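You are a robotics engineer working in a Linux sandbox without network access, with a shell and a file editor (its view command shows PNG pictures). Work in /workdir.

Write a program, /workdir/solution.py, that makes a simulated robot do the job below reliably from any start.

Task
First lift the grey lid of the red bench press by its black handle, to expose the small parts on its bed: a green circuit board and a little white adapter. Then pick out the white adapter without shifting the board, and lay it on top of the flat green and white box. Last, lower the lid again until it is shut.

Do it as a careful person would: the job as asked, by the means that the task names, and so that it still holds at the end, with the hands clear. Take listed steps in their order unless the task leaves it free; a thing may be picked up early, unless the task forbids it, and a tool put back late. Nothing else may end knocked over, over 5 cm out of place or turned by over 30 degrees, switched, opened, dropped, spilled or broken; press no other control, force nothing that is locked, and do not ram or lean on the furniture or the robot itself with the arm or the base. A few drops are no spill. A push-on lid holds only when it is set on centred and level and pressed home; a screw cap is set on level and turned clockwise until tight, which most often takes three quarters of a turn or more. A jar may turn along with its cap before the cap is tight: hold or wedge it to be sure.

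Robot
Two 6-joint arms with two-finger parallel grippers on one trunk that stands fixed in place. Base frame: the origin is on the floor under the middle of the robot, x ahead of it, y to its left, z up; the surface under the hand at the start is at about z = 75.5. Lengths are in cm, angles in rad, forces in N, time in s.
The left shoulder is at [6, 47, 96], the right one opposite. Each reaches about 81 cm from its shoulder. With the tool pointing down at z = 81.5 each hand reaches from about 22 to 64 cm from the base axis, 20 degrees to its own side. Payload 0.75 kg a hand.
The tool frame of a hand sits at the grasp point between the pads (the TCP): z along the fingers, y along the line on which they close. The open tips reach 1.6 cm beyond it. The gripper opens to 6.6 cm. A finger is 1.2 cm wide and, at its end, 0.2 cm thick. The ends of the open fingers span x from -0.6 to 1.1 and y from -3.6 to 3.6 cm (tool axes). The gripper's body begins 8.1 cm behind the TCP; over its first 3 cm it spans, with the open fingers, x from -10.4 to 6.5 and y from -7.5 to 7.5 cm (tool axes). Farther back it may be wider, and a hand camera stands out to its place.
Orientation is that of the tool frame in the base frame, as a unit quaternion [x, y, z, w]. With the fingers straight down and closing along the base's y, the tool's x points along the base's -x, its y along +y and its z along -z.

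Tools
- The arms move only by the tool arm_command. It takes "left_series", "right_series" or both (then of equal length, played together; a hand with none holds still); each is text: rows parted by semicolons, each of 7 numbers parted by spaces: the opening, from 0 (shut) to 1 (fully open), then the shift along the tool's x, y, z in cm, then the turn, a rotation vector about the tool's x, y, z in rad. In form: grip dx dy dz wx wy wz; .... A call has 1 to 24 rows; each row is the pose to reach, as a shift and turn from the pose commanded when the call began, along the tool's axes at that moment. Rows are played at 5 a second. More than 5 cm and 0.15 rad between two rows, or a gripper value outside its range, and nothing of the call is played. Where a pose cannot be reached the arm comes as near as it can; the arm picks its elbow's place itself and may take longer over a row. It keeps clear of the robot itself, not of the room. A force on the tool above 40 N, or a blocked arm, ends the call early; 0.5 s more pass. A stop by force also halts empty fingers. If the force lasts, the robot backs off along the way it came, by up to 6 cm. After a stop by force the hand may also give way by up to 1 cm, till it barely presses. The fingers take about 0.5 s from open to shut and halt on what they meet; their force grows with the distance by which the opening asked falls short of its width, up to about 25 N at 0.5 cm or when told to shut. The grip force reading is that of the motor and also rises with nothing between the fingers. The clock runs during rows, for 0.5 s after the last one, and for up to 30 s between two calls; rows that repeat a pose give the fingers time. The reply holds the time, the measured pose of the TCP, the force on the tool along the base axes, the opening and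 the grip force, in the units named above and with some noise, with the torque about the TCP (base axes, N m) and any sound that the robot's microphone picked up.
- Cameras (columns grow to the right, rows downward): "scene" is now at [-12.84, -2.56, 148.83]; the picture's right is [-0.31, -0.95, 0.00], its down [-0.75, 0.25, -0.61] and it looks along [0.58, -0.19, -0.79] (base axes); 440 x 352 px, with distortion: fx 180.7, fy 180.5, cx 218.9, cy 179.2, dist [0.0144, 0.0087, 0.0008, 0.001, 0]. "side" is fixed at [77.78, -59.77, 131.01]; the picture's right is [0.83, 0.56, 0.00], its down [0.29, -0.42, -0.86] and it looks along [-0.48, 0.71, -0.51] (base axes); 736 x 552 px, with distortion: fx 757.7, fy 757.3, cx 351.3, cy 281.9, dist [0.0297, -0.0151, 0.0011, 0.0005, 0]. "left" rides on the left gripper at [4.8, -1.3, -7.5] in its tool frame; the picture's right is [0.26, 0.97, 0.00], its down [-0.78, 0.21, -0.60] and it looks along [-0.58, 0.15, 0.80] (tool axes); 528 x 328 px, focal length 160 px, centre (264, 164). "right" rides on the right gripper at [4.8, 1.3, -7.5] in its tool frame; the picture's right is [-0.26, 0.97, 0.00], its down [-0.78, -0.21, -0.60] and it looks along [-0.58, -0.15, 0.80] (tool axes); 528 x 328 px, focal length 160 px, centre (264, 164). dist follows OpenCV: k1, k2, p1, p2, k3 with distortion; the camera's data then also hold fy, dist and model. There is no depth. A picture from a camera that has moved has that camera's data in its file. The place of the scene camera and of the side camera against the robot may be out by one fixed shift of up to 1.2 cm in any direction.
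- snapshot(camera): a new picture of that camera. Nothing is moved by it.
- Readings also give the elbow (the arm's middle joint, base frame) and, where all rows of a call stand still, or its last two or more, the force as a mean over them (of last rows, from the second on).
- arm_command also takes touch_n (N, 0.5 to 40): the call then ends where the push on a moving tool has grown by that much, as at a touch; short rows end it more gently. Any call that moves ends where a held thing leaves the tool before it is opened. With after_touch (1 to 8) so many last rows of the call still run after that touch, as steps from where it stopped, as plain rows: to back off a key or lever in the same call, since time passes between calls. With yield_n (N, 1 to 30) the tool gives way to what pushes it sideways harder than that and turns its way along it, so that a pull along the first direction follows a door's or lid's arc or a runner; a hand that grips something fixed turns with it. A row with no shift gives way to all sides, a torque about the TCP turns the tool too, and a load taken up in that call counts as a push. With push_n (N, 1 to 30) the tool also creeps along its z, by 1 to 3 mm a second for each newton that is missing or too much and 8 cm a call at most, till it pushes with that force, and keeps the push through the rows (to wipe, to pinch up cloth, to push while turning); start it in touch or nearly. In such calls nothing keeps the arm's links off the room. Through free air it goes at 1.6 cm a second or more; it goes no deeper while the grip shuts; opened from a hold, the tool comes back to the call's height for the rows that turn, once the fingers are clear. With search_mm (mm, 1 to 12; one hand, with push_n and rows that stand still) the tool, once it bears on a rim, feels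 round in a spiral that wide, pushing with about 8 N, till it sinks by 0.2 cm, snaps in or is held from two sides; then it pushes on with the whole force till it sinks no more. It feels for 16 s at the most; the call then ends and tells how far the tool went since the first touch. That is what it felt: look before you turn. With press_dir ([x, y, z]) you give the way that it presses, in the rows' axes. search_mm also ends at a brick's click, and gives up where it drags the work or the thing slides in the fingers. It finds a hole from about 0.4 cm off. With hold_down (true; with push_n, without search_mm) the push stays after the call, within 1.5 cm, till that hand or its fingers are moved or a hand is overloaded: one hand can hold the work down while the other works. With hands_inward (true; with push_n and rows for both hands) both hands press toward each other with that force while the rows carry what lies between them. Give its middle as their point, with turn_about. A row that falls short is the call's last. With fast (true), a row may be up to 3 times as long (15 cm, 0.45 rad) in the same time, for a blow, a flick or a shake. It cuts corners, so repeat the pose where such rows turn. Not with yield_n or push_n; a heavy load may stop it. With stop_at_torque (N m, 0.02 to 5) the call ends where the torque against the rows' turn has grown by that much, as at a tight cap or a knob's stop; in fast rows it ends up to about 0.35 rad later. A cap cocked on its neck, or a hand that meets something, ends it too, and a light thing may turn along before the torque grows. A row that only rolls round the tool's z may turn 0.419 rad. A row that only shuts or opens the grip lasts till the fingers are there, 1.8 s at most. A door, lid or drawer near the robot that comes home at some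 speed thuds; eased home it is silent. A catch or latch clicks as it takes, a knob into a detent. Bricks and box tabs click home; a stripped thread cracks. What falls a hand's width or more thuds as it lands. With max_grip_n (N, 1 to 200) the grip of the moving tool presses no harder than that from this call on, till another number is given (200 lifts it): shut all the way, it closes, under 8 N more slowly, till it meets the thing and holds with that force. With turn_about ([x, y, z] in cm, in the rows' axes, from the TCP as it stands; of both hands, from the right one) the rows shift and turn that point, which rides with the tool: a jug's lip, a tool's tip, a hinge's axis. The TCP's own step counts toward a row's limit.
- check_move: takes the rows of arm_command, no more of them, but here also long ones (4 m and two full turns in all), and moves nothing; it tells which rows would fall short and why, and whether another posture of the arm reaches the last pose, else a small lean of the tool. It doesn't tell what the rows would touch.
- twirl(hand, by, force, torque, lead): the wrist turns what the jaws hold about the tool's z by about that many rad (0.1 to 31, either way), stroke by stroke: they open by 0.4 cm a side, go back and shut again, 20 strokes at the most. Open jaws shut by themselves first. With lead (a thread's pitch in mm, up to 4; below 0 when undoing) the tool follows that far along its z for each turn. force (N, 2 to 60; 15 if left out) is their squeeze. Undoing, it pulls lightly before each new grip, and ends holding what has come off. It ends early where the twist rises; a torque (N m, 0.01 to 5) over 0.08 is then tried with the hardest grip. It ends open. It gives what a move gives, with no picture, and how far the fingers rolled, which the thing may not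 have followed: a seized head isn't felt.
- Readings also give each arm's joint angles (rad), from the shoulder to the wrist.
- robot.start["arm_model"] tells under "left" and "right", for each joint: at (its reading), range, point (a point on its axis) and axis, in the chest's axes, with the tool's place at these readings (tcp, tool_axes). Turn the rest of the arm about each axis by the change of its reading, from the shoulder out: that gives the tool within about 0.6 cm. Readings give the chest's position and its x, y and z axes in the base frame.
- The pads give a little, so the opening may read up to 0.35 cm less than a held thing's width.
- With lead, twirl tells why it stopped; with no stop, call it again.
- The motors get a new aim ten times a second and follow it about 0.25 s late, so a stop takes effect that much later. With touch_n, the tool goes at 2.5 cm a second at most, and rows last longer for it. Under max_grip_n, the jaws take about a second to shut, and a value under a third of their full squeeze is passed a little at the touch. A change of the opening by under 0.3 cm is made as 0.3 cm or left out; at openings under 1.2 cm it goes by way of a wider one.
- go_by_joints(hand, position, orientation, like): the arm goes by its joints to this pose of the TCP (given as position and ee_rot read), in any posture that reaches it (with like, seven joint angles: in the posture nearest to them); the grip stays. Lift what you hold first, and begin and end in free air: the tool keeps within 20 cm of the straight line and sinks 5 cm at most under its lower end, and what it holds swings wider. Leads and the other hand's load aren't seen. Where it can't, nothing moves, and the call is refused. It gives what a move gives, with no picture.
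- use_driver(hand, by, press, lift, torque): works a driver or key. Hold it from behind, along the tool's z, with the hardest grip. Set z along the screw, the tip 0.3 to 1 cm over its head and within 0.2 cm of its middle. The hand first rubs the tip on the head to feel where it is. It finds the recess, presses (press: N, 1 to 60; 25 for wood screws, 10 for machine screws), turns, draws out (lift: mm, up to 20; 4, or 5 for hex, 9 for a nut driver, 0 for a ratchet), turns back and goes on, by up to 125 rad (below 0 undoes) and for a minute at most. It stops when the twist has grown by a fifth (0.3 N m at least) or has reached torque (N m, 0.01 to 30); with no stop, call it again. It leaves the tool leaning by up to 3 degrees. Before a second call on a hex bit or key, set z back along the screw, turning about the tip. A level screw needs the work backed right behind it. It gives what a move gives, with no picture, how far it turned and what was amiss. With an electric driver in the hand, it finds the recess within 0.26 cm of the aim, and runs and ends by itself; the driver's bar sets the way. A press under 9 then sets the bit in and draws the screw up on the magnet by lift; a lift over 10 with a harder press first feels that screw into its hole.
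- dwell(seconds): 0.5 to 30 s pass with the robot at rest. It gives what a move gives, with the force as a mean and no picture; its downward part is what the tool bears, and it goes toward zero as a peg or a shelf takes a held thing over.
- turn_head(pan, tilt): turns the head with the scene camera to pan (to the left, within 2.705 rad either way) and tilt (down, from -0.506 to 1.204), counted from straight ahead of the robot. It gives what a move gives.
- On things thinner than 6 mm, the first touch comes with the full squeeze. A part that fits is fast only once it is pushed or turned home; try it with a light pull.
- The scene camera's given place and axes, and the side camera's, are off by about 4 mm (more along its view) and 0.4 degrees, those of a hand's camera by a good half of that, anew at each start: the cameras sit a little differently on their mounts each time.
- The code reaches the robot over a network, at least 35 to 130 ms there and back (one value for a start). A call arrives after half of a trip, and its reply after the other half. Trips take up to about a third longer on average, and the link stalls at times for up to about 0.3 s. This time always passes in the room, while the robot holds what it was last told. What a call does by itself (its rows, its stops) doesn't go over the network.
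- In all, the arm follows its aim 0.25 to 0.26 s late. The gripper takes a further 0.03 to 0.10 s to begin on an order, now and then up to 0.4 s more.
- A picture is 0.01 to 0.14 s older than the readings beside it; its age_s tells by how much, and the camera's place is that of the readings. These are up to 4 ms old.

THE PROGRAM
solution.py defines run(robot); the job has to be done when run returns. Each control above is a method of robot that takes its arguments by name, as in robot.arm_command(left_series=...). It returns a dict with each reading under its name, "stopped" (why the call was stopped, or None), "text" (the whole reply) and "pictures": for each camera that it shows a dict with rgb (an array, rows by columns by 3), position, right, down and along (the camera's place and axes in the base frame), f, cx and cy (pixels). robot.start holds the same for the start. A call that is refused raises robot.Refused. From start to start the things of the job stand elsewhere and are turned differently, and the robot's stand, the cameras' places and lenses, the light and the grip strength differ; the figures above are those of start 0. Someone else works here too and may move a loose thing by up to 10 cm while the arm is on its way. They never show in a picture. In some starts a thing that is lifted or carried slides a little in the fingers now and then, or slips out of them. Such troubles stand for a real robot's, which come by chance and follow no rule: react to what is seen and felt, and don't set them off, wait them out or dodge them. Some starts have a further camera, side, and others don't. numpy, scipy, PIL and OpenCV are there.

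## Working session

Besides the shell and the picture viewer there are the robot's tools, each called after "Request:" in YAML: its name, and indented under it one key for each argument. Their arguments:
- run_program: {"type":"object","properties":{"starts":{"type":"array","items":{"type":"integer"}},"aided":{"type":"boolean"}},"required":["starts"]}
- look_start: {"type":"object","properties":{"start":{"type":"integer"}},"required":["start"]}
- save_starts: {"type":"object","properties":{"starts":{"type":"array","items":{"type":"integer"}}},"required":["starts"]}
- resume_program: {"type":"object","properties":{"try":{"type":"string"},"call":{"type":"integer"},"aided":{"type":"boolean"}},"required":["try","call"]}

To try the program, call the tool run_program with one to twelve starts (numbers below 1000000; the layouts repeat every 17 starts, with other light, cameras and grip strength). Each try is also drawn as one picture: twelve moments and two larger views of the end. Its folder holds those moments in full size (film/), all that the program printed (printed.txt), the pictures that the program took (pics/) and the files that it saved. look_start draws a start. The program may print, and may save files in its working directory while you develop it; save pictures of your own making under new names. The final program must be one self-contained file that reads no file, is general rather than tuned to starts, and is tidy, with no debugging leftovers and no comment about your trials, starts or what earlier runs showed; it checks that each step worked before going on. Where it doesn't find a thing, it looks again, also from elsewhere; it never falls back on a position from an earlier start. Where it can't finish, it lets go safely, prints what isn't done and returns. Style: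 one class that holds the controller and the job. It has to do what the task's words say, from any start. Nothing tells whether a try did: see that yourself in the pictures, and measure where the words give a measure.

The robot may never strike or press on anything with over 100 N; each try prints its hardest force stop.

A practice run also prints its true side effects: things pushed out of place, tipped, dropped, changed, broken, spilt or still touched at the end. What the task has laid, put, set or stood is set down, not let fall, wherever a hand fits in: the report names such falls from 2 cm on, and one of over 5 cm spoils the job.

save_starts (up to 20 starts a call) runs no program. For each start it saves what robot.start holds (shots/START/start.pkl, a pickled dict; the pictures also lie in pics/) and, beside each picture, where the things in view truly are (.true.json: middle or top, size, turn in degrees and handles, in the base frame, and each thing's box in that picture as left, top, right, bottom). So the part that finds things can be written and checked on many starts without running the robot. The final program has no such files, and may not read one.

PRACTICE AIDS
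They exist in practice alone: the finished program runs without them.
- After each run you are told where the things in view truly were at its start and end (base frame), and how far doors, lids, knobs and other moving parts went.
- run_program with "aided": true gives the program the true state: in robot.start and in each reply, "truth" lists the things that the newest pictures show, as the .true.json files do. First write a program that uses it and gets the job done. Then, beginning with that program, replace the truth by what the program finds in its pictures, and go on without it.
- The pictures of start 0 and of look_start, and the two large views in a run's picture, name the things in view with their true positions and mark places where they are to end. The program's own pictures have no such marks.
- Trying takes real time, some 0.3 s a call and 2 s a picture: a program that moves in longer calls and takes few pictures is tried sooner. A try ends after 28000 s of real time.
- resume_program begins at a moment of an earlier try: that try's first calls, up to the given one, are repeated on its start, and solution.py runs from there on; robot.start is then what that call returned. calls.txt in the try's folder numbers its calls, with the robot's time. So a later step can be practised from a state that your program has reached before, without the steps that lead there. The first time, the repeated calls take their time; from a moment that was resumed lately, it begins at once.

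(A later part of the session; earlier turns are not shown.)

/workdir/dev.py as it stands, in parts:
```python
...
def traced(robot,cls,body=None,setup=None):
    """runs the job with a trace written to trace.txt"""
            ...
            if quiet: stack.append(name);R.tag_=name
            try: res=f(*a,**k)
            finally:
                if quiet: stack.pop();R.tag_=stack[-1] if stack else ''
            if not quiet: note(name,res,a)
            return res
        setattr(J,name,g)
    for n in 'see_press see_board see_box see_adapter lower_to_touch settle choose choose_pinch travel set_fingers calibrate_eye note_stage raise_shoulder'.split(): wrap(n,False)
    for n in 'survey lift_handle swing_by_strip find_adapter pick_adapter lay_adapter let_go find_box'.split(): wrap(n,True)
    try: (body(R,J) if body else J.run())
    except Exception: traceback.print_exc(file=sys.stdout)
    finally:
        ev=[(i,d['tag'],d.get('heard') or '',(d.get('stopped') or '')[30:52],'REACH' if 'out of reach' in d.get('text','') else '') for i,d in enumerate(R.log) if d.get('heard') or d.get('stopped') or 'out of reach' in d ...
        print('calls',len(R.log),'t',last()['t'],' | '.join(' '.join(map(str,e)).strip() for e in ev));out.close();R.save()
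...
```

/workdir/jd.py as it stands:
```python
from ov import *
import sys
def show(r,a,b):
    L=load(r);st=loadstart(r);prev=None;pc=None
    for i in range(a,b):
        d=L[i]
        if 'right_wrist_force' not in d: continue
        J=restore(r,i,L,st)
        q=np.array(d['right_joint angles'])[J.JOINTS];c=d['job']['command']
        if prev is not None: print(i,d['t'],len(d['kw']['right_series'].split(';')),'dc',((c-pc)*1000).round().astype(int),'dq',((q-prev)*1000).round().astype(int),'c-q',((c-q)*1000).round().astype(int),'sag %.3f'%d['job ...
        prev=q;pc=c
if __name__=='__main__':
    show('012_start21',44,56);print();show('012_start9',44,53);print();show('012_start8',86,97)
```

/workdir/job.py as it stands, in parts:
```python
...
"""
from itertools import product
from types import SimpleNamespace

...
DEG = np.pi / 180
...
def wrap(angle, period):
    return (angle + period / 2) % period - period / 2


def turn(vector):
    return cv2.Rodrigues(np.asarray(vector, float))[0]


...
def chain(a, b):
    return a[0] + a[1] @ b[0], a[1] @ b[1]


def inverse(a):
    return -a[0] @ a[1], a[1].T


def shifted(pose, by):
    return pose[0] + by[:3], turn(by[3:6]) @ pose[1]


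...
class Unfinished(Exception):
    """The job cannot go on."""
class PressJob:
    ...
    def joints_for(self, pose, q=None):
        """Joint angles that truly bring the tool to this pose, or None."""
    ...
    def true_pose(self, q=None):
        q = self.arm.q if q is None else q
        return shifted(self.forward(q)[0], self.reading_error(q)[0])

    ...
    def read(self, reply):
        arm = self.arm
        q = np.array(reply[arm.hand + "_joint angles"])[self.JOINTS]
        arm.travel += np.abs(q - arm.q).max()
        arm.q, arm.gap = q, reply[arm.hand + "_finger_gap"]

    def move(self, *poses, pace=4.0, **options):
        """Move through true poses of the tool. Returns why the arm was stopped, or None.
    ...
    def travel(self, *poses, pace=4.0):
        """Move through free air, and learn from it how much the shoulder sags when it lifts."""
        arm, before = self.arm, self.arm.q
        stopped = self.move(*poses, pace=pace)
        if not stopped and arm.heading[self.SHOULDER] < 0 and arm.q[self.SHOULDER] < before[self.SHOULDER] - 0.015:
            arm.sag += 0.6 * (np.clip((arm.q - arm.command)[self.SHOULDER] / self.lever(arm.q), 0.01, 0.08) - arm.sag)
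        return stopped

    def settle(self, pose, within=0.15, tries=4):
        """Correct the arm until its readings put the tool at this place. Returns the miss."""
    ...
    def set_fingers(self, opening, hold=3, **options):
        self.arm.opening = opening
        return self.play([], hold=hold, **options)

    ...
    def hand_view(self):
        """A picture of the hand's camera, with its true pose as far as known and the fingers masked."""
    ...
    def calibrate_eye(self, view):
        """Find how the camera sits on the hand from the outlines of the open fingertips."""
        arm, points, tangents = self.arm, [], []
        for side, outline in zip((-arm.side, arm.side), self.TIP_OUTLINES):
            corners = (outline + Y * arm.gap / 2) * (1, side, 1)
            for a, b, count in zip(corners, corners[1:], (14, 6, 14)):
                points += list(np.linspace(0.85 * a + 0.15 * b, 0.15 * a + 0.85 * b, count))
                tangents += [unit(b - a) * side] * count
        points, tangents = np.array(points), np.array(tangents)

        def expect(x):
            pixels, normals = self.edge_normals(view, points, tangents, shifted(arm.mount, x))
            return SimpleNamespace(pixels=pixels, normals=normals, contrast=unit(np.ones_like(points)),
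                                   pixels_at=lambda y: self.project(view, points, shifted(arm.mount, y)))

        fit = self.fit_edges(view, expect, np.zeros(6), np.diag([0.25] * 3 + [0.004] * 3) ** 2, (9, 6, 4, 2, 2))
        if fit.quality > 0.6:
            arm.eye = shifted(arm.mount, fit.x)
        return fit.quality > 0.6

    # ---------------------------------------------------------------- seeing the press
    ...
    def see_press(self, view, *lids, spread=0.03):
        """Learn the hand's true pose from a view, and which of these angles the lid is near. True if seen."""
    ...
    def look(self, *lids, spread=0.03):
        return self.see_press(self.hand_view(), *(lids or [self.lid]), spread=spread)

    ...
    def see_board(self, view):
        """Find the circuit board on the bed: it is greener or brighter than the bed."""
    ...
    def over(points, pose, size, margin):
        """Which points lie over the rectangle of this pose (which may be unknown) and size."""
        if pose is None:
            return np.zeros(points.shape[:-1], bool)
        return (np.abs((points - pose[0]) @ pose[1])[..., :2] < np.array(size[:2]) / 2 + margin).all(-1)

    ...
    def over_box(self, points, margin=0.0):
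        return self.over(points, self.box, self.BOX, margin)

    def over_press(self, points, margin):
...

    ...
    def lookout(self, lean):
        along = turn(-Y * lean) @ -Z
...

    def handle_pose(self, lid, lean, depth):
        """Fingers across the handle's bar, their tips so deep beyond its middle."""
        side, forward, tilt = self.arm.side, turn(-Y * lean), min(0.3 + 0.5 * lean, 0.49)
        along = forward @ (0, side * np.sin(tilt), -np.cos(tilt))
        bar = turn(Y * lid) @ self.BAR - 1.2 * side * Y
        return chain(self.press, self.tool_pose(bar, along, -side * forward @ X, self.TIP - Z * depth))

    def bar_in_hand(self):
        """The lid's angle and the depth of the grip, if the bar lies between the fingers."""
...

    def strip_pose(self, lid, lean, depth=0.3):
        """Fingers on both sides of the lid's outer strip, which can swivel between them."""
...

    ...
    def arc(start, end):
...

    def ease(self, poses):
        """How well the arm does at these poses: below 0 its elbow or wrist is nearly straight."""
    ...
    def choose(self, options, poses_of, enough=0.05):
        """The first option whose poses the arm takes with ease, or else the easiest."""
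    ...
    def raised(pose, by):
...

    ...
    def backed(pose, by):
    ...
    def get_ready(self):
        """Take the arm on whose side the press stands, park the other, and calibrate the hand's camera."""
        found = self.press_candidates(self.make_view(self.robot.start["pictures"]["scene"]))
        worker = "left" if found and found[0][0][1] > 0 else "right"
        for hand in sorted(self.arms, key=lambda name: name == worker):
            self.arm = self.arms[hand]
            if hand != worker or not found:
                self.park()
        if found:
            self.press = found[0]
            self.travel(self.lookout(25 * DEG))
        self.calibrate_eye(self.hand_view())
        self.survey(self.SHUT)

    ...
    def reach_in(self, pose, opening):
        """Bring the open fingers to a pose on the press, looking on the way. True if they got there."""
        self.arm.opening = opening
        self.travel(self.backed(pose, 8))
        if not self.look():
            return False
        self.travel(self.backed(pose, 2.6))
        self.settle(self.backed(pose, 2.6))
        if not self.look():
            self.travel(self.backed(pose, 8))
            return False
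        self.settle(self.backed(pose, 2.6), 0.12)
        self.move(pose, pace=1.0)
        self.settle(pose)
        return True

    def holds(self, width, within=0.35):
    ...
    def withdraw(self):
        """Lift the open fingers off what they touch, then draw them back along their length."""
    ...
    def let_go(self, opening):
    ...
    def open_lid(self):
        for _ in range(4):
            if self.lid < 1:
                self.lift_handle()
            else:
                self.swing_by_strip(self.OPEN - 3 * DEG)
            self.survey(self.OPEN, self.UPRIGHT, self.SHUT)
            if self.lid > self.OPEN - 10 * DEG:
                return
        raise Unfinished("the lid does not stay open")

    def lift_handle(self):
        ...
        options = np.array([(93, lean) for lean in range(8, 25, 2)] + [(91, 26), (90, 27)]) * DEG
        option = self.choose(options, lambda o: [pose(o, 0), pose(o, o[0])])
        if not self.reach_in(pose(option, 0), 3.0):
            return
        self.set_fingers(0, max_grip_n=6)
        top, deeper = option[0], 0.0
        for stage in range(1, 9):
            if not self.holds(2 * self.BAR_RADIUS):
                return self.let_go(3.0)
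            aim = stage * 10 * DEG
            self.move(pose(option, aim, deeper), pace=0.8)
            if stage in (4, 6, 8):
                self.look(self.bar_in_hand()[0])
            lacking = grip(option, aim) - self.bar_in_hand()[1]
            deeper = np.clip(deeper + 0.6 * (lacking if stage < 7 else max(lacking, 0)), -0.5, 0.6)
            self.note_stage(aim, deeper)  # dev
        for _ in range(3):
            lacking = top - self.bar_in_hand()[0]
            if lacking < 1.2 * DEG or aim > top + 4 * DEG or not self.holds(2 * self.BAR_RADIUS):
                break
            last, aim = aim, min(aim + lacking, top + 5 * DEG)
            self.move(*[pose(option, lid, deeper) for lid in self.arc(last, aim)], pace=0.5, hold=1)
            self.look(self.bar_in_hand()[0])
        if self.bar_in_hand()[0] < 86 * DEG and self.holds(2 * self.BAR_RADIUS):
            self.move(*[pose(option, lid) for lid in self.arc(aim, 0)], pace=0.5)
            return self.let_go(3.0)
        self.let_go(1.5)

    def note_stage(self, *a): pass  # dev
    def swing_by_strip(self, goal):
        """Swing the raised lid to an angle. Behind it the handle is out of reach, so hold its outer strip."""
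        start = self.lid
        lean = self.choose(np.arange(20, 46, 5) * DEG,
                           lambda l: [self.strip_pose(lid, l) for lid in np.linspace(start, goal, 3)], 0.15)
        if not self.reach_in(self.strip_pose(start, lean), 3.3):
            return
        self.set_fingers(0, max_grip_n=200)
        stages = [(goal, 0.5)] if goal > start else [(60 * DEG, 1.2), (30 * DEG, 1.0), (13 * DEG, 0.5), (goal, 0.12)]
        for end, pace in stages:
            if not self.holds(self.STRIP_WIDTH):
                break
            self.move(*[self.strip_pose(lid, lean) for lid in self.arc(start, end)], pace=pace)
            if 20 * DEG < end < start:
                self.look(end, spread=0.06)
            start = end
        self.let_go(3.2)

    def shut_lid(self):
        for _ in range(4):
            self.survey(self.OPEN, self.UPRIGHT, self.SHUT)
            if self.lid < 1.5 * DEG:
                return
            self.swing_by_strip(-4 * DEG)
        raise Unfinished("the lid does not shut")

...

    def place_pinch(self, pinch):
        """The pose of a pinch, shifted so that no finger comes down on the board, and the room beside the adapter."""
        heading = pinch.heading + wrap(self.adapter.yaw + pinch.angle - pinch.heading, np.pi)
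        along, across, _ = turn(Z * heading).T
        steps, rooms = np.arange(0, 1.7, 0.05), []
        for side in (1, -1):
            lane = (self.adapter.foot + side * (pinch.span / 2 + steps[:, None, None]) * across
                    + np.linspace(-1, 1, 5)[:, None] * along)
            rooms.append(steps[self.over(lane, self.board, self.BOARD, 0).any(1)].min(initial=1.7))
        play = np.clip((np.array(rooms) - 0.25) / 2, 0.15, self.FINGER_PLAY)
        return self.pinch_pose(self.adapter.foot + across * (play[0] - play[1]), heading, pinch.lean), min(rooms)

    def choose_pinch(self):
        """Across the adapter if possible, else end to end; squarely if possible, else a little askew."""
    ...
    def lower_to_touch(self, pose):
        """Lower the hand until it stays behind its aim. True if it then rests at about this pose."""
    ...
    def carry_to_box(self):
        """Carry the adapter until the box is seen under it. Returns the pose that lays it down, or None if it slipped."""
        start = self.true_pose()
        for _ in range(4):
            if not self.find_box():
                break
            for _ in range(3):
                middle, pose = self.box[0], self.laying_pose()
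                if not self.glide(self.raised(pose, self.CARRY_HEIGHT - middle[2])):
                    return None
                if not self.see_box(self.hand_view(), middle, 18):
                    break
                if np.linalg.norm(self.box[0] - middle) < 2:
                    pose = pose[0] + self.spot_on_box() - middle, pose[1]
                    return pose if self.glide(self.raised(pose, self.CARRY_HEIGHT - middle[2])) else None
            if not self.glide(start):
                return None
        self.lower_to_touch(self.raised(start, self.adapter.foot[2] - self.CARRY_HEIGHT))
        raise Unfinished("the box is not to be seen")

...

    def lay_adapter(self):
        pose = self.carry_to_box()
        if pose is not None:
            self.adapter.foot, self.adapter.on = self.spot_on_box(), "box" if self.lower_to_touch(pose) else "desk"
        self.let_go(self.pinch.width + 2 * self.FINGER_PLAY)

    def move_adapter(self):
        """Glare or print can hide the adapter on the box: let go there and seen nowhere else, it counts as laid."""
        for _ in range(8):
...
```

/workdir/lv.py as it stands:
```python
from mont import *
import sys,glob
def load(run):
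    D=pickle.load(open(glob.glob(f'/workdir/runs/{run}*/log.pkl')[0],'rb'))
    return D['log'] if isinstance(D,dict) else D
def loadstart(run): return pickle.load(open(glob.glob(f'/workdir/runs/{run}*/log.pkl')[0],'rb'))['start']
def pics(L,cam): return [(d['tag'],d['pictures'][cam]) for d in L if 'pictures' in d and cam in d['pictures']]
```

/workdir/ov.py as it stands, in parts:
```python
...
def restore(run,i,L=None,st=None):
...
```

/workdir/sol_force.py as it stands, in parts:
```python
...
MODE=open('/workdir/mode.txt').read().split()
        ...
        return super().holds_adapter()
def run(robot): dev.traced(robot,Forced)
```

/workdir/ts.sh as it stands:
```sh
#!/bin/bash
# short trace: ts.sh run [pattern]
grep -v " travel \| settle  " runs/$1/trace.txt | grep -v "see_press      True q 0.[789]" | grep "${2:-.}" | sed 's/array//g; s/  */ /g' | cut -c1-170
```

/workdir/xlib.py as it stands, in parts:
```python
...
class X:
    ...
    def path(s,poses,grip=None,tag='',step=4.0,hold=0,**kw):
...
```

```bash
cd /workdir && for r in runs/01[5789]_*; do [ -f $r/trace.txt ] && echo "$(basename $r) $(grep see_press $r/trace.txt | awk '{printf "%s:%s%s ", substr($3,1,2), ($5=="False"?"F":""), $7}')"; done
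```

```text
015_start12 su:0.82 li:0.85 li:0.84 li:0.68 li:0.74 li:0.95 li:0.78 su:0.78 su:0.79 pi:0.68 pi:0.65 su:0.78 sw:0.6 sw:0.55 sw:0.75 sw:0.69 su:0.79 
015_start14 su:0.77 li:0.76 li:0.77 li:0.82 li:0.74 li:0.85 li:0.82 su:0.76 su:0.75 pi:0.73 pi:0.57 su:0.79 su:0.8 sw:0.63 sw:0.72 sw:0.78 sw:0.67 su:0.79 
015_start38 su:0.91 li:0.86 li:0.94 li:0.89 li:0.8 li:0.89 li:0.89 su:0.81 su:0.8 pi:0.77 pi:0.7 su:0.83 sw:0.82 sw:0.66 sw:0.87 sw:0.77 su:0.87 
015_start9 su:0.9 li:0.94 li:0.95 li:0.79 li:0.75 li:0.91 li:0.89 su:0.78 su:0.78 pi:0.74 pi:0.64 su:0.8 su:0.8 su:0.79 sw:0.78 sw:0.62 sw:0.77 sw:0.61 su:0.83 
017_start103 su:0.91 li:0.91 li:0.93 li:0.87 li:0.74 li:0.94 li:0.88 su:0.84 su:0.84 pi:0.74 pi:0.76 su:0.84 sw:0.7 sw:0.62 sw:0.74 sw:0.73 su:0.87 
017_start104 su:0.91 li:0.95 li:0.96 li:0.88 li:0.82 li:0.91 li:0.88 su:0.83 su:0.83 pi:0.7 pi:0.68 su:0.84 sw:0.79 sw:0.75 sw:0.82 sw:0.75 su:0.81 
017_start105 su:0.88 li:0.94 li:0.94 li:0.92 li:0.87 li:0.88 li:0.88 su:0.82 su:0.83 pi:0.75 pi:0.74 su:0.81 sw:0.87 sw:0.69 sw:0.85 sw:0.78 su:0.87 
017_start106 su:0.86 li:0.93 li:0.92 li:0.86 li:0.78 li:0.89 li:0.86 su:0.82 su:0.82 pi:0.77 pi:0.72 su:0.83 sw:0.8 sw:0.85 sw:0.9 sw:0.8 su:0.85 
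017_start107 su:0.89 li:0.91 li:0.95 li:0.82 li:0.77 li:0.93 li:0.79 su:0.84 su:0.84 pi:0.77 pi:0.7 su:0.83 sw:0.8 sw:0.7 sw:0.81 sw:0.82 su:0.87 
017_start108 su:0.77 li:0.87 li:0.85 li:0.78 li:0.78 li:0.93 li:0.8 su:0.78 su:0.78 pi:0.65 pi:0.61 su:0.8 sw:0.63 sw:0.53 sw:0.68 sw:0.76 su:0.78 
017_start109 su:0.87 li:0.91 li:0.9 li:0.77 li:0.82 li:0.97 li:0.85 su:0.8 su:0.79 pi:0.69 pi:0.71 su:0.8 sw:0.68 sw:0.58 sw:0.75 sw:0.75 su:0.84 
017_start110 su:0.87 li:0.93 li:0.95 li:0.89 li:0.75 li:0.84 li:0.9 su:0.85 su:0.83 pi:0.85 pi:0.75 su:0.86 pi:0.81 pi:0.89 su:0.84 sw:0.8 sw:0.68 sw:0.82 sw:0.78 su:0.86 
018_start111 su:0.9 li:0.94 li:0.93 li:0.73 li:0.8 li:0.93 li:0.84 su:0.81 su:0.81 pi:0.79 pi:0.89 su:0.82 pi:0.71 pi:0.7 su:0.78 sw:0.77 sw:0.61 sw:0.78 sw:0.81 su:0.81 
018_start114 su:0.91 li:0.91 li:0.95 li:0.85 li:0.82 li:0.97 li:0.76 su:0.82 su:0.81 pi:0.79 pi:0.92 su:0.82 pi:0.75 pi:0.8 su:0.82 sw:0.8 sw:0.68 sw:0.78 sw:0.79 su:0.88 
018_start120 su:0.85 li:0.92 li:0.9 li:0.79 li:0.84 li:0.93 li:0.92 su:0.78 su:0.79 pi:0.81 pi:0.84 su:0.79 pi:0.73 pi:0.63 su:0.8 sw:0.71 sw:0.58 sw:0.72 sw:0.84 su:0.84 
019_start121 su:0.88 li:0.92 li:0.94 li:0.83 li:0.82 li:0.88 li:0.82 su:0.8 su:0.8 pi:0.75 pi:0.66 su:0.82 sw:0.82 sw:0.7 sw:0.81 sw:0.73 su:0.84 
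019_start123 su:0.86 li:0.86 li:0.87 li:0.82 li:0.72 li:0.84 li:0.85 su:0.8 sw:0.78 sw:0.71 su:0.82 su:0.81 pi:0.77 pi:0.6 su:0.8 sw:0.71 sw:0.71 sw:0.85 sw:0.54 su:0.83 
019_start125 su:0.82 li:0.86 li:0.85 li:0.74 li:0.75 li:0.91 li:0.78 su:0.79 su:0.78 pi:0.75 pi:0.61 su:0.81 sw:0.67 sw:0.6 sw:0.75 sw:0.68 su:0.8 
```

```bash
cd /workdir && ./ts.sh 017_start110 "adapter" | grep -v "see_box"; for s in 104 105 106 107 108 109; do echo $s; ./ts.sh 017_start$s "see_adapter\|see_box" | awk '{printf "%s:%s %s %s %s | ", substr($3,1,4), substr($4,5,3), $5,$7,($4=="see_adapter"?$8:"")}'; echo; done
```

```text
 37 50.1 find_adapter see_board s 1.63 [ 54. -13. 77.64] true [53.4, -12.5, 77.6] el 1.38 F 10
 37 50.1 find_adapter see_adapter True s b1.48 d-0.00 (([54. , -4.9 , 77.44]), 0, 'bed') true [53.1, -4.5, 77.8] 90.0 el 1.38 F 10
 37 50.1 pick_adapter choose_pinch heading 0 angle 0 lean 30 cost 1.5 room 1.70 el 1.38 F 10
 39 53.1 pick_adapter see_adapter True s b1.55 (([54.1 , -5. , 77.44]), 0, 'bed') true [53.1, -4.5, 77.8] 90.0 el 1.08 F 22
 41 54.8 pick_adapter see_adapter False s b0.12 (([54.1 , -5. , 77.44]), 0, 'bed') true [54.0, -7.3, 77.8] 86.0 el 0.95 F 24
 47 61.8 find_adapter see_board s 1.62 [ 54. -13. 77.64] true [53.4, -12.5, 77.6] el 1.37 F 19
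 47 61.8 find_adapter see_adapter True s b1.61 d-0.00 (([54.9 , -7.8 , 77.44]), -8, 'bed') true [54.0, -7.3, 77.8] 86.0 el 1.37 F 19
 47 61.8 pick_adapter choose_pinch heading -8 angle 0 lean 30 cost 1.6 room 1.50 el 1.37 F 19
 49 65.5 pick_adapter see_adapter True s b1.70 (([55. , -7.9 , 77.44]), -7, 'bed') true [54.0, -7.3, 77.8] 86.0 el 1.07 F 22
 51 67.1 pick_adapter see_adapter True s b1.46 (([55.1 , -8. , 77.44]), -11, 'bed') true [54.0, -7.3, 77.8] 86.0 el 0.98 F 23
 58 74.7 pick_adapter lower_to_touch True [ 0.89 0.68 0.42 0.06 -0.02 -0.02] el 0.86 F 26
 59 76.7 pick_adapter set_fingers tip [55.67 -7.86 77.75] gap 0.96 el 0.86 F 12
 61 78.1 lay_adapter choose heading -5 lean 30 el 0.84 F 10
 75 96.6 lay_adapter lower_to_touch True [2.09 1.92 1.57 1.35 1.15 0.72 0.46 0.22 0.14 0.13] el 2.15 F 14
 81 103.7 find_adapter see_adapter True s b0.20 b1.84 d0.11 (([ 39.73, -24.3 , 77.3 ]), -3, 'box') true [39.1, -23.9, 77.6] 85.0 el 2.11 F 9
104
find:ada True b1.52 d-0.00 | pick:ada True b1.54 (([48.3 | pick:ada True b1.48 (([48.2 | find:box True 1.88  | lay_:box True 1.54  | find:box True 1.82  | find:ada True b1.51 d0.11 | 
105
find:ada True b1.47 d-0.00 | pick:ada True b1.46 (([53.1 | pick:ada True b1.43 (([53.1 | find:box True 1.77  | lay_:box True 1.29  | find:box True 1.60  | find:ada True b1.72 d0.11 | 
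106
find:ada True b1.57 d-0.00 | pick:ada True b1.65 (([ | pick:ada True b1.54 (([ | find:box True 1.97  | lay_:box True 1.38  | find:box True 1.83  | find:ada True b1.47 d0.14 | 
107
find:ada True b1.56 d-0.00 | pick:ada True b1.59 (([47.5 | pick:ada True b1.27 (([47.5 | find:box True 1.96  | lay_:box True 1.40  | find:box True 1.83  | find:ada True b0.28 b1.44 | 
108
find:ada True b1.45 d-0.00 | pick:ada True b1.56 (([ | pick:ada True b1.43 (([ | find:box True 1.32  | lay_:box True 1.24  | find:box True 1.64  | find:ada False b0.97 d0.09 | find:box True 1.39  | find:ada True b1.24 d0.12 | 
109
find:ada True b1.53 d-0.00 | pick:ada True b1.62 (([47.9 | pick:ada True b1.51 (([48. | find:box True 1.87  | lay_:box True 1.29  | find:box True 1.80  | find:ada True b1.62 d0.11 | 
```

```bash
cd /workdir && cat ov.py | head -40; cat > tbo2.py <<'E'
from ov import *
import glob
for p in sorted(glob.glob('runs/01[78]_*')):
    r=p[5:];L=load(r);st=loadstart(r);o=[];ref=None
    for i,d in enumerate(L):
        if d['call']=='snapshot' and d['kw']['camera']=='right' and d['tag']=='pick_adapter':
            J=restore(r,i,L,st);v=J.hand_view();J.lid=J.OPEN;J.see_press(v,J.OPEN);J.see_board(v)
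            if J.board is None: o.append('none %.2f'%J.last_score);continue
            b=chain(inverse(J.press),J.board);o.append('%.2f (%.2f %.2f %.0f)'%(J.last_score,b[0][0],b[0][1],np.arctan2(b[1][1,0],b[1][0,0])/DEG%180))
    print(r,' | '.join(o))
E
python tbo2.py
```

```text
from job import *
from lv import *
import types,copy
np.set_printoptions(precision=2,suppress=True,linewidth=200)
class Fake:
    def __init__(s,st): s.start=st;s.d=None
    def snapshot(s,camera): return s.d
def restore(run,i,L=None,st=None):
    L=L or load(run);st=st or loadstart(run)
    R=Fake(st);J=PressJob(R);d=L[i];j=d['job'];R.d=d
    J.arm=a=J.arms[j['hand']]
    for k in ('aim','command','q','gap','eye','fixes','precision','travel','sag'): setattr(a,k,copy.copy(j[k]))
    J.press=j['press'];J.lid=j['lid']
    return J
def draw(v,fit,scale=3,crop=None):
    im=cv2.resize(np.clip(v.image*1.6,0,255).astype(np.uint8),None,fx=scale,fy=scale,interpolation=cv2.INTER_CUBIC)
    if fit is not None:
        for p,m in zip(fit.edges.pixels,fit.matched):
            cv2.circle(im,tuple(((p+0.5)*scale).astype(int).tolist()),1,(0,255,0) if m else (255,0,255),-1)
    if crop: im=im[crop[1]*scale:crop[3]*scale,crop[0]*scale:crop[2]*scale]
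    return im
017_start103 1.71 (-5.30 -4.00 90) | 1.47 (-5.60 -4.00 92)
017_start104 1.52 (-5.30 -4.00 91) | 1.59 (-5.60 -4.00 89)
017_start105 1.64 (-5.30 -4.00 90) | 1.54 (-5.60 -4.00 90)
017_start106 1.59 (-5.30 -4.00 90) | 1.57 (-5.60 -4.00 90)
017_start107 1.58 (-5.30 -4.00 90) | 1.54 (-5.60 -4.00 91)
017_start108 1.42 (-5.45 -4.00 88) | 1.25 (-6.20 -4.00 92)
017_start109 1.70 (-5.30 -4.00 90) | 1.28 (-5.90 -4.00 91)
017_start110 1.64 (-5.30 -4.00 91) | 1.63 (-5.45 -4.00 90) | 1.59 (-5.30 -4.00 90) | 1.47 (-5.75 -4.00 91)
018_start111 1.20 (-5.15 -3.70 96) | none 0.67 | none 0.58 | none 0.24
018_start114 1.32 (-5.30 -4.00 92) | 0.80 (-4.70 -2.50 146) | 1.68 (-5.30 -4.00 90) | 1.38 (-5.60 -4.00 90)
018_start120 1.24 (-5.30 -3.85 90) | none 0.48 | 1.49 (-5.60 -4.00 90) | none 0.39
```

```bash
cd /workdir && cp job.py job_v4b.py && python - <<'E'
s=open('job.py').read()
def rep(a,b):
    global s
    assert s.count(a)==1,(s.count(a),a)
    s=s.replace(a,b)
rep("from itertools import product\n","from contextlib import suppress\nfrom itertools import product\n")
rep('''            arm.eye = shifted(arm.mount, fit.x)
        return fit.quality > 0.6
''','''            arm.eye = shifted(arm.mount, fit.x)
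''')
rep('''        if found:
            self.press = found[0]
            self.travel(self.lookout(25 * DEG))
''','''        self.press = found[0] if found else None
        if found and self.ease([self.lookout(25 * DEG)]) > -0.3:
            self.travel(self.lookout(25 * DEG))
''')
rep('''        """Bring the open fingers to a pose on the press, looking on the way. True if they got there."""
        self.arm.opening = opening
        self.travel(self.backed(pose, 8))
        if not self.look():
            return False
        self.travel(self.backed(pose, 2.6))
        self.settle(self.backed(pose, 2.6))
        if not self.look():
            self.travel(self.backed(pose, 8))
            return False
        self.settle(self.backed(pose, 2.6), 0.12)
''','''        """Bring the open fingers to a pose on the press, looking on the way. True if they got there.

        Where the close look is unclear, a second one from farther back has to confirm the press's place.
        """
        self.arm.opening = opening
        for _ in range(2):
            self.travel(self.backed(pose, 8))
            if not self.look():
                return False
            self.travel(self.backed(pose, 2.6))
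            self.settle(self.backed(pose, 2.6))
            if self.look():
                break
        self.settle(self.backed(pose, 2.6), 0.12)
''')
rep('''            if lacking < 1.2 * DEG or aim > top + 4 * DEG or not self.holds(2 * self.BAR_RADIUS):
                break
            last, aim = aim, min(aim + lacking, top + 5 * DEG)
            self.move(*[pose(option, lid, deeper) for lid in self.arc(last, aim)], pace=0.5, hold=1)
            self.look(self.bar_in_hand()[0])
''','''            lids = [lid for lid in self.arc(aim, min(aim + lacking, top + 5 * DEG))
                    if self.joints_for(pose(option, lid, deeper)) is not None]
            if lacking < 1.2 * DEG or aim > top + 4 * DEG or not lids or not self.holds(2 * self.BAR_RADIUS):
                break
            self.move(*[pose(option, lid, deeper) for lid in lids], pace=0.5, hold=1)
            self.look(self.bar_in_hand()[0])
            aim = lids[-1]
''')
rep('''    def place_pinch(self, pinch):
        """The pose of a pinch, shifted so that no finger comes down on the board, and the room beside the adapter."""
''','''    def taken_up(self, points):
        """Which points round the adapter are taken up by the board, the press or the box."""
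        if self.adapter.on == "desk":
            return self.over_press(points, 0.2) | self.over_box(points, 0.2)
        return self.over(points, self.board, self.BOARD, 0)

    def place_pinch(self, pinch):
        """The pose of a pinch, shifted so that no finger comes down on a neighbour, and the room beside the adapter."""
''')
rep('''                    + np.linspace(-1, 1, 5)[:, None] * along)
            rooms.append(steps[self.over(lane, self.board, self.BOARD, 0).any(1)].min(initial=1.7))''','''                    + np.linspace(-0.9, 0.9, 5)[:, None] * along)
            rooms.append(steps[self.taken_up(lane).any(1)].min(initial=1.7))''')
rep('''        self.lower_to_touch(self.raised(start, self.adapter.foot[2] - self.CARRY_HEIGHT))
        raise Unfinished("the box is not to be seen")''','''        raise Unfinished("the box is not to be seen")''')
rep('''    def lay_adapter(self):
        pose = self.carry_to_box()
''','''    def lay_adapter(self):
        """Set the adapter down on the box or, if that cannot be done, on whatever lies under it."""
        try:
            pose = self.carry_to_box()
        except Unfinished:
            self.lower_to_touch(self.raised(self.true_pose(), self.DESK + self.BOX[2] - self.CARRY_HEIGHT))
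            raise
''')
rep('''                self.let_go(3.0)
                return
        print("Done''','''                with suppress(Unfinished, self.robot.Refused):
                    self.let_go(max(self.arm.gap, 3.2))
                return
        print("Done''')
open('job.py','w').write(s)
E
python - <<'E'
import sys;sys.path.insert(0,'/workdir')
from ov import *
import time
J=restore('019_start123',32)
print(J.arm.limits)
for lid in (88,90,92,95,98):
    for d in (0,0.6):
        q=J.joints_for(J.handle_pose(lid*DEG,27*DEG,d));print(lid,d,q)
J=restore('019_start123',99);J.box=(np.array([37.7,0.3,77.3]),turn(Z*156*DEG));J.lid=J.OPEN
for x,y in ((-11.2,4),(-11.8,4),(-12.5,4),(-12.5,-7),(-14,4)):
    o=[]
    for yaw in (0,30,60,90,120,150):
        J.adapter=types.SimpleNamespace(foot=J.press[0]+J.press[1]@(x,y,J.DESK_Z),yaw=yaw*DEG,on='desk');t=time.time()
        try: p=J.choose_pinch();o.append('%4.0f/%3.0f/%3.0f r%.1f e%.1f'%(wrap(p.heading/DEG,360),wrap(p.angle/DEG,180),p.lean/DEG,J.place_pinch(p)[1],J.ease([p.pose])))
        except Unfinished: o.append('none')
    print((x,y),' | '.join(o),'%.1fs'%(time.time()-t))
E
```

```text
[[-3.05 -1.82  0.03 -3.05 -1.83 -3.05]
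 [ 3.05  1.22  3.11  3.05  2.2   3.05]]
88 0 [ 0.4   0.98  0.7   0.38  0.93 -1.51]
88 0.6 [ 0.4   1.    0.66  0.37  0.94 -1.5 ]
90 0 [ 0.4   1.    0.67  0.37  0.95 -1.5 ]
90 0.6 [ 0.4   1.02  0.63  0.37  0.95 -1.49]
92 0 [ 0.39  1.02  0.63  0.37  0.96 -1.5 ]
92 0.6 [ 0.4   1.05  0.59  0.36  0.97 -1.49]
95 0 [ 0.39  1.05  0.57  0.36  0.98 -1.49]
95 0.6 [ 0.39  1.08  0.52  0.36  1.   -1.48]
98 0 [ 0.39  1.09  0.51  0.36  1.01 -1.48]
98 0.6 [ 0.39  1.13  0.44  0.35  1.03 -1.47]
(-11.2, 4)    0/  0/ 20 r0.0 e0.2 |   30/  0/ 20 r0.0 e0.2 |   60/  0/ 20 r0.0 e0.2 |   90/  0/ 20 r0.3 e0.1 |  100/-20/ 25 r0.2 e0.1 |  -30/  0/ 25 r0.0 e0.0 0.2s
(-11.8, 4)    0/  0/ 20 r1.7 e0.2 |   30/  0/ 20 r0.8 e0.2 |   80/ 20/ 20 r0.8 e0.2 |   90/  0/ 20 r0.9 e0.1 |  100/-20/ 20 r0.8 e0.1 |  -20/ 10/ 20 r1.1 e0.1 0.1s
(-12.5, 4)    0/  0/ 20 r1.7 e0.2 |   30/  0/ 20 r1.7 e0.3 |   60/  0/ 20 r1.4 e0.2 |   90/  0/ 20 r1.6 e0.2 |   30/-90/ 20 r1.0 e0.3 |  -30/  0/ 25 r1.7 e0.1 0.2s
(-12.5, -7)    0/  0/ 20 r0.0 e0.4 |   30/  0/ 20 r0.0 e0.3 |   80/ 20/ 20 r0.2 e0.4 |   90/  0/ 20 r0.4 e0.3 |  100/-20/ 20 r0.2 e0.3 |  -30/  0/ 20 r0.0 e0.3 0.1s
(-14, 4)    0/  0/ 20 r1.7 e0.2 |   30/  0/ 20 r1.7 e0.3 |   60/  0/ 20 r1.7 e0.3 |   90/  0/ 20 r1.7 e0.2 |  110/-10/ 20 r1.7 e0.1 |  -30/  0/ 20 r1.7 e0.1 0.1s
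```

```bash
cd /workdir && python - <<'E'
from jd import *
show('019_start123',30,42);print();show('017_start106',26,35)
E
grep "see_press" runs/019_start123/trace.txt | sed -n 6,8p; grep "see_press" runs/017_start106/trace.txt | sed -n 6,8p
```

```text
31 39.9 3 dc [ -11   73 -132  -14   58   17] dq [ -14   77 -142  -16   62   19] c-q [-14  18 -30 -17  17   8] sag 0.041 [-32. -11.  -2.] 0.99 89.05 76.4 
33 42.3 7 dc [ -14  141 -247  -23  104   32] dq [ -12  115 -209  -19   95   31] c-q [-16  44 -68 -21  26   9] sag 0.041 [23.  8.  7.] 0.99 88.54 89.2 
34 43.2 2 dc [0 0 0 0 0 0] dq [  0  21 -40 -10  28   9] c-q [-16  23 -28 -11  -2   0] sag 0.041 [23.  9.  6.] 0.99 88.52 89.9 
35 44.5 2 dc [  0   0   0   0  -8 -10] dq [-2  3 -7  0  5  0] c-q [-14  20 -21 -11 -15 -10] sag 0.041 [18.  6.  5.] 0.99 88.53 89.9 
37 46.3 3 dc [ 14 -20  21  11  15  10] dq [ 0  0 -4  2 -2  0] c-q [ 0  0  4 -2  2  0] sag 0.041 [3. 0. 2.] 1.47 88.66 88.8 
38 48.7 8 dc [  0 -73 -19   0   0   0] dq [  2 -36 -26   0   4  -4] c-q [ -2 -37  11  -2  -2   4] sag 0.041 [20. 10. -2.] 1.47 92.2 89.9 
39 49.6 6 dc [ -21 -180  223   36  -46  -59] dq [ -4 -25  35   5 -13 -10] c-q [ -19 -192  199   29  -35  -45] sag 0.041 [-7. -4. -0.] 1.47 92.56 89.9 
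40 50.6 2 dc [0 0 0 0 0 0] dq [ -5 -68  78   8 -10 -16] c-q [ -14 -124  121   21  -25  -29] sag 0.041 [-33. -14.  -5.] 1.47 94.19 89.9 
41 51.4 1 dc [0 0 0 0 0 0] dq [ -9 -84 119  16 -30 -26] c-q [ -5 -40   2   5   5  -3] sag 0.041 [33. 13.  4.] 1.47 95.33 89.9 

28 39.9 7 dc [ -12  123 -213  -18   86   27] dq [ -14  127 -227  -19   98   30] c-q [-14  18 -19 -15  10   6] sag 0.036 [-38. -13.  -1.] 0.98 88.65 91.7 
30 41.7 3 dc [0 0 0 0 0 0] dq [ 0  0 -4 -4 -2  1] c-q [-14  18 -15 -11  12   5] sag 0.036 [-25.  -8.   2.] 1.47 88.79 91.0 
31 44.0 8 dc [  0 -74 -12   0   0   0] dq [-13 -24 -15 -12   7   0] c-q [ -1 -32 -12   1   5   5] sag 0.036 [-2. -1. -8.] 1.47 90.91 110.0 
32 45.0 5 dc [ -21 -174  235   30  -48  -56] dq [ -1 -37  36   2 -11 -10] c-q [ -21 -169  187   29  -32  -41] sag 0.036 [-27. -12.  -4.] 1.47 92.14 110.0 
33 46.1 2 dc [0 0 0 0 0 0] dq [ -6 -71 114  14 -26 -25] c-q [-15 -98  73  15  -6 -16] sag 0.036 [-31. -12.  -3.] 1.47 92.65 110.0 
34 47.0 1 dc [0 0 0 0 4 0] dq [ -8 -48  54  10  -5  -3] c-q [ -7 -50  19   5   3 -13] sag 0.036 [32. 14.  1.] 1.47 93.81 110.0 
 32  39.9 lift_handle    see_press      True q 0.84 lid 76.3 true 76.5 hand 75.3 d 0.14 el 0.84 F 34
 36  44.5 lift_handle    see_press      True q 0.85 lid 89.7 true 89.9 hand 88.6 d 0.09 el 0.58 F 20
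 44  56.0 survey         see_press      True q 0.8 lid 89.7 true 89.9 el 1.39 F 23
 27  37.3 lift_handle    see_press      True q 0.89 lid 77.9 true 78.3 hand 77.0 d -0.09 el 0.83 F 35
 29  39.9 lift_handle    see_press      True q 0.86 lid 91.5 true 91.7 hand 90.3 d -0.13 el 0.60 F 40
 37  51.2 survey         see_press      True q 0.82 lid 109.4 true 110.0 el 1.37 F 24
```

```bash
cd /workdir && cp job.py job_v4c.py && python - <<'E'
s=open('job.py').read()
def rep(a,b):
    global s
    assert s.count(a)==1,(s.count(a),a)
    s=s.replace(a,b)
rep('''    def handle_pose(self, lid, lean, depth):
        """Fingers across the handle's bar, their tips so deep beyond its middle."""''','''    def handle_pose(self, lid, lean, depth, short=0.0):
        """Fingers across the handle's bar, their tips so deep beyond its middle and the hand so far short of it."""''')
rep("-side * forward @ X, self.TIP - Z * depth))","-side * forward @ X, self.TIP - (0, side * short, depth)))")
rep("                self.swing_by_strip(self.OPEN - 3 * DEG)\n","                self.tip_over()\n")
old=s[s.index("    def swing_by_strip"):s.index("    def shut_lid")]
rep(old,'''    def tip_over(self):
        """Push the upright lid past its balance by the handle, with the back of the far finger."""
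        start, end, opening, depth = self.lid, 100 * DEG, 6.0, 0.6
        short = opening / 2 + depth + self.BAR_RADIUS
        lean = self.choose(np.arange(10, 31, 5) * DEG, lambda l: [self.handle_pose(end, l, depth, short)])
        if self.reach_in(self.handle_pose(start, lean, depth, short + 0.6), opening):
            self.move(*[self.handle_pose(lid, lean, depth, short) for lid in self.arc(start, end)], pace=0.5)
            self.withdraw()

    def lower_lid(self):
        """Ease the lid down. Behind the open lid the handle is out of reach, so hold its outer strip."""
        start = self.lid
        lean = self.choose(np.arange(20, 46, 5) * DEG,
                           lambda l: [self.strip_pose(lid, l) for lid in (start, start / 2, 0)], 0.15)
        if not self.reach_in(self.strip_pose(start, lean), 3.3):
            return
        self.set_fingers(0, max_grip_n=200)
        for end, pace in ((60 * DEG, 1.2), (30 * DEG, 1.0), (13 * DEG, 0.5), (-4 * DEG, 0.12)):
            if end < start and self.holds(self.STRIP_WIDTH):
                self.move(*[self.strip_pose(lid, lean) for lid in self.arc(start, end)], pace=pace)
                start = end
                if end > 20 * DEG:
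                    self.look(end, spread=0.06)
        self.let_go(3.2)

''')
rep("            self.swing_by_strip(-4 * DEG)\n","            self.lower_lid()\n")
open('job.py','w').write(s)
s=open('dev.py').read()
s=s.replace("lift_handle swing_by_strip find","lift_handle tip_over lower_lid find")
open('dev.py','w').write(s)
s=open('sol_force.py').read()
s=s.replace("def run(robot): dev.traced(robot,Forced)","""    def choose(self,*a,**k):
        o=super().choose(*a,**k)
        if 'upright' in MODE and isinstance(o,np.ndarray) and o.shape==(2,): o=np.array([88*DEG,o[1]])
        return o
def lid_only(R,J): J.get_ready();J.open_lid()
def run(robot): dev.traced(robot,Forced,lid_only if 'lid' in MODE else None)""")
open('sol_force.py','w').write(s)
E
echo "upright lid" > mode.txt; cp sol_force.py solution.py
```

```text
(no output)
```

Request:
run_program:
  starts: [123,140,157]
  aided: true

```text
start 123: the program ran to its end; ended at 97 s after 75 calls; force stops 4, the hardest at 40 N; side effects: none; picture: runs/020_start123/film.png
truly, at the start (base frame, cm): press lid middle [58.9, -13.5, 79.2], turned to -0.7 degrees (shut 0.0, open 110.0); battery box middle [37.3, 0.0, 76.4], turned 156.0 degrees; steel screw dish middle [57.7, 10.0, 76.8], turned 90.0 degrees; green circuit board middle [58.4, -17.5, 77.6], turned 90.0 degrees; wireless charging pad middle [58.0, -30.0, 77.0], turned -90.0 degrees; glue tin middle [57.5, 1.5, 76.9], turned -90.0 degrees; blue glue brush middle [55.5, 23.2, 76.3], turned 92.0 degrees; test button middle [55.0, -41.0, 77.5], slid to -0.0 (shut 0.0, open 0.2); bonding press middle [58.3, -13.5, 77.7], turned -90.0 degrees; battery tester middle [57.0, -45.0, 78.2], turned -90.0 degrees; steel tweezers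 middle [57.3, 36.0, 76.3], turned 86.0 degrees; tweezer arm middle [57.6, 34.9, 76.3], turned to -0.0 degrees (shut 0.0, open 4.0)
truly, at the end (base frame, cm): press lid middle [65.4, -13.5, 83.7], turned to 110.0 degrees (shut 0.0, open 110.0); white usb adapter middle [58.1, -9.5, 77.8], turned 90.0 degrees; battery box middle [37.3, 0.0, 76.4], turned 156.0 degrees; green circuit board middle [58.4, -17.5, 77.6], turned 90.0 degrees; bonding press middle [58.3, -13.5, 77.7], turned -90.0 degrees; glue tin middle [57.5, 1.5, 76.9], turned -90.0 degrees; wireless charging pad middle [58.0, -30.0, 77.0], turned -90.0 degrees; steel screw dish middle [57.7, 10.0, 76.8], turned 90.0 degrees; tape roll middle [71.2, 4.5, 77.0], turned 90.0 degrees; test button middle [55.0, -41.0, 77.5], slid to -0.0 (shut 0.0, open 0.2); spray head middle [80.1, 4.6, 88.4], turned 128.0 degrees; spray trigger middle [81.5, 2.8, 95.2], turned to -0.0 degrees (shut 0.0, open 22.0); glass cleaner bottle middle [79.0, 6.0, 85.6], turned 128.0 degrees; small black battery middle [71.7, 10.0, 76.2], turned 82.0 degrees; battery tester middle [57.0, -45.0, 78.2], turned -90.0 degrees; screen warming plate middle [75.0, -41.0, 79.8], turned -90.0 degrees
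truly, parts that move: press lid turns from 0 (shut) to 110 (open) degrees: -0.7 at the start, -1.2 to 110 on the way, 110 at the end; test button slides from 0 (shut) to 2 (open) mm: -0 at the start, -0 to -0 on the way, -0 at the end; tweezer arm turns from 0 (shut) to 4 (open) degrees: -0 at the start, -0 to -0 on the way, -0 at the end; spray trigger turns from 0 (shut) to 22 (open) degrees: -0 at the start, -0 to -0 on the way, -0 at the end; heat switch turns from -12 (shut) to 12 (open) degrees: -12 at the start, -12 to -12 on the way, -12 at the end
calls 75 t 96.8 30 lift_handle   the force on the tool | 31 lift_handle   the force on the tool | 34 lift_handle   the force on the tool | 35 lift_handle thud | 70 let_go   the force on the tool

start 140: the program ran to its end; ended at 135 s after 102 calls; force stops 8, the hardest at 40 N; side effects: none; picture: runs/020_start140/film.png
truly, at the start (base frame, cm): press lid middle [58.9, -13.5, 79.2], turned to -0.7 degrees (shut 0.0, open 110.0); battery box middle [37.3, 0.0, 76.4], turned 156.0 degrees; steel screw dish middle [57.7, 10.0, 76.8], turned 90.0 degrees; glue tin middle [57.5, 1.5, 76.9], turned -90.0 degrees; blue glue brush middle [55.5, 23.1, 76.3], turned 92.0 degrees; bonding press middle [58.3, -13.5, 77.7], turned -90.0 degrees; green circuit board middle [58.4, -17.5, 77.6], turned 90.0 degrees; steel tweezers middle [57.3, 36.0, 76.3], turned 86.0 degrees; tweezer arm middle [57.6, 34.9, 76.3], turned to -0.0 degrees (shut 0.0, open 4.0); tape roll middle [71.2, 4.5, 77.0], turned 90.0 degrees; small black battery middle [71.7, 10.0, 76.2], turned 82.0 degrees
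truly, at the end (base frame, cm): press lid middle [65.4, -13.5, 83.7], turned to 110.0 degrees (shut 0.0, open 110.0); white usb adapter middle [58.1, -9.5, 77.8], turned 90.0 degrees; battery box middle [37.3, 0.0, 76.4], turned 156.0 degrees; green circuit board middle [58.4, -17.5, 77.6], turned 90.0 degrees; bonding press middle [58.3, -13.5, 77.7], turned -90.0 degrees; glue tin middle [57.5, 1.5, 76.9], turned -90.0 degrees; wireless charging pad middle [58.0, -30.0, 77.0], turned -90.0 degrees; steel screw dish middle [57.7, 10.0, 76.8], turned 90.0 degrees; tape roll middle [71.2, 4.5, 77.0], turned 90.0 degrees; test button middle [55.0, -41.0, 77.5], slid to -0.0 (shut 0.0, open 0.2); spray head middle [80.1, 4.5, 88.4], turned 128.0 degrees; spray trigger middle [81.5, 2.8, 95.2], turned to -0.0 degrees (shut 0.0, open 22.0); glass cleaner bottle middle [79.0, 6.0, 85.6], turned 128.0 degrees; small black battery middle [71.7, 10.0, 76.2], turned 82.0 degrees; battery tester middle [57.0, -45.0, 78.2], turned -90.0 degrees; screen warming plate middle [75.0, -41.0, 79.8], turned -90.0 degrees
truly, parts that move: press lid turns from 0 (shut) to 110 (open) degrees: -0.7 at the start, -1.1 to 110 on the way, 110 at the end; tweezer arm turns from 0 (shut) to 4 (open) degrees: -0 at the start, -0 to -0 on the way, -0 at the end; spray trigger turns from 0 (shut) to 22 (open) degrees: -0 at the start, -0 to -0 on the way, -0 at the end; test button slides from 0 (shut) to 2 (open) mm: -0 at the start, -0 to -0 on the way, -0 at the end; heat switch turns from -12 (shut) to 12 (open) degrees: -12 at the start, -12 to -12 on the way, -12 at the end
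calls 102 t 135.1 29 lift_handle   the force on the tool | 33 let_go   the force on the tool | 34 let_go   the force on the tool | 36 let_go thud | 68 lift_handle   the force on the tool | 69 lift_handle   the force on the tool | 71 lift_handle   the force on the tool | 72 lift_handle   the force on the tool | 76 let_go   the force on the tool

start 157: the program ran to its end; ended at 178 s after 141 calls; force stops 17, the hardest at 40 N; side effects: none; picture: runs/020_start157/film.png
truly, at the start (base frame, cm): press lid middle [58.9, -13.5, 79.2], turned to -0.7 degrees (shut 0.0, open 110.0); battery box middle [37.3, 0.0, 76.4], turned 156.0 degrees; glue tin middle [57.5, 1.5, 76.9], turned -90.0 degrees; steel screw dish middle [57.7, 10.0, 76.8], turned 90.0 degrees; blue glue brush middle [55.5, 23.2, 76.3], turned 92.0 degrees; bonding press middle [58.3, -13.5, 77.7], turned -90.0 degrees; green circuit board middle [58.4, -17.5, 77.6], turned 90.0 degrees; wireless charging pad middle [58.0, -30.0, 77.0], turned -90.0 degrees
truly, at the end (base frame, cm): press lid middle [65.4, -13.5, 83.7], turned to 110.0 degrees (shut 0.0, open 110.0); white usb adapter middle [58.1, -9.5, 77.8], turned 90.0 degrees; battery box middle [37.3, 0.0, 76.4], turned 156.0 degrees; green circuit board middle [58.4, -17.5, 77.6], turned 90.0 degrees; bonding press middle [58.3, -13.5, 77.7], turned -90.0 degrees; glue tin middle [57.5, 1.5, 76.9], turned -90.0 degrees; wireless charging pad middle [58.0, -30.0, 77.0], turned -90.0 degrees; steel screw dish middle [57.7, 10.0, 76.8], turned 90.0 degrees; tape roll middle [71.2, 4.5, 77.0], turned 90.0 degrees; test button middle [55.0, -41.0, 77.5], slid to -0.0 (shut 0.0, open 0.2); spray head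 middle [80.1, 4.6, 88.4], turned 128.0 degrees; spray trigger middle [81.5, 2.8, 95.2], turned to -0.0 degrees (shut 0.0, open 22.0); glass cleaner bottle middle [79.0, 6.0, 85.6], turned 128.0 degrees; battery tester middle [57.0, -45.0, 78.2], turned -90.0 degrees; small black battery middle [71.7, 10.0, 76.2], turned 82.0 degrees; screen warming plate middle [75.0, -41.0, 79.8], turned -90.0 degrees
truly, parts that move: press lid turns from 0 (shut) to 110 (open) degrees: -0.7 at the start, -1.1 to 110 on the way, 110 at the end; tweezer arm turns from 0 (shut) to 4 (open) degrees: -0 at the start, -0 to -0 on the way, -0 at the end; spray trigger turns from 0 (shut) to 22 (open) degrees: -0 at the start, -0 to -0 on the way, -0 at the end; test button slides from 0 (shut) to 2 (open) mm: -0 at the start, -0 to -0 on the way, -0 at the end; heat switch turns from -12 (shut) to 12 (open) degrees: -12 at the start, -12 to -12 on the way, -12 at the end
calls 141 t 177.8 24 lift_handle   the force on the tool | 27 lift_handle   the force on the tool | 28 lift_handle   the force on the tool | 31 let_go   the force on the tool | 32 let_go   the force on the tool | 33 let_go   the force on the tool | 34 let_go   the force on the tool | 35 let_go   the force on the tool | 36 let_go   the force on the tool | 38 survey   the force on the tool | 39 survey thud | 63 lift_handle   the force on the tool | 64 lift_handle   the force on the tool | 68 let_go   the force on the tool | 69 let_go   the force on the tool | 70 let_go thud | 97 lift_handle   the force on the tool | 100 lift_handle   the force on the tool | 101 lift_handle thud | 132 lift_handle   the force on the tool
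```

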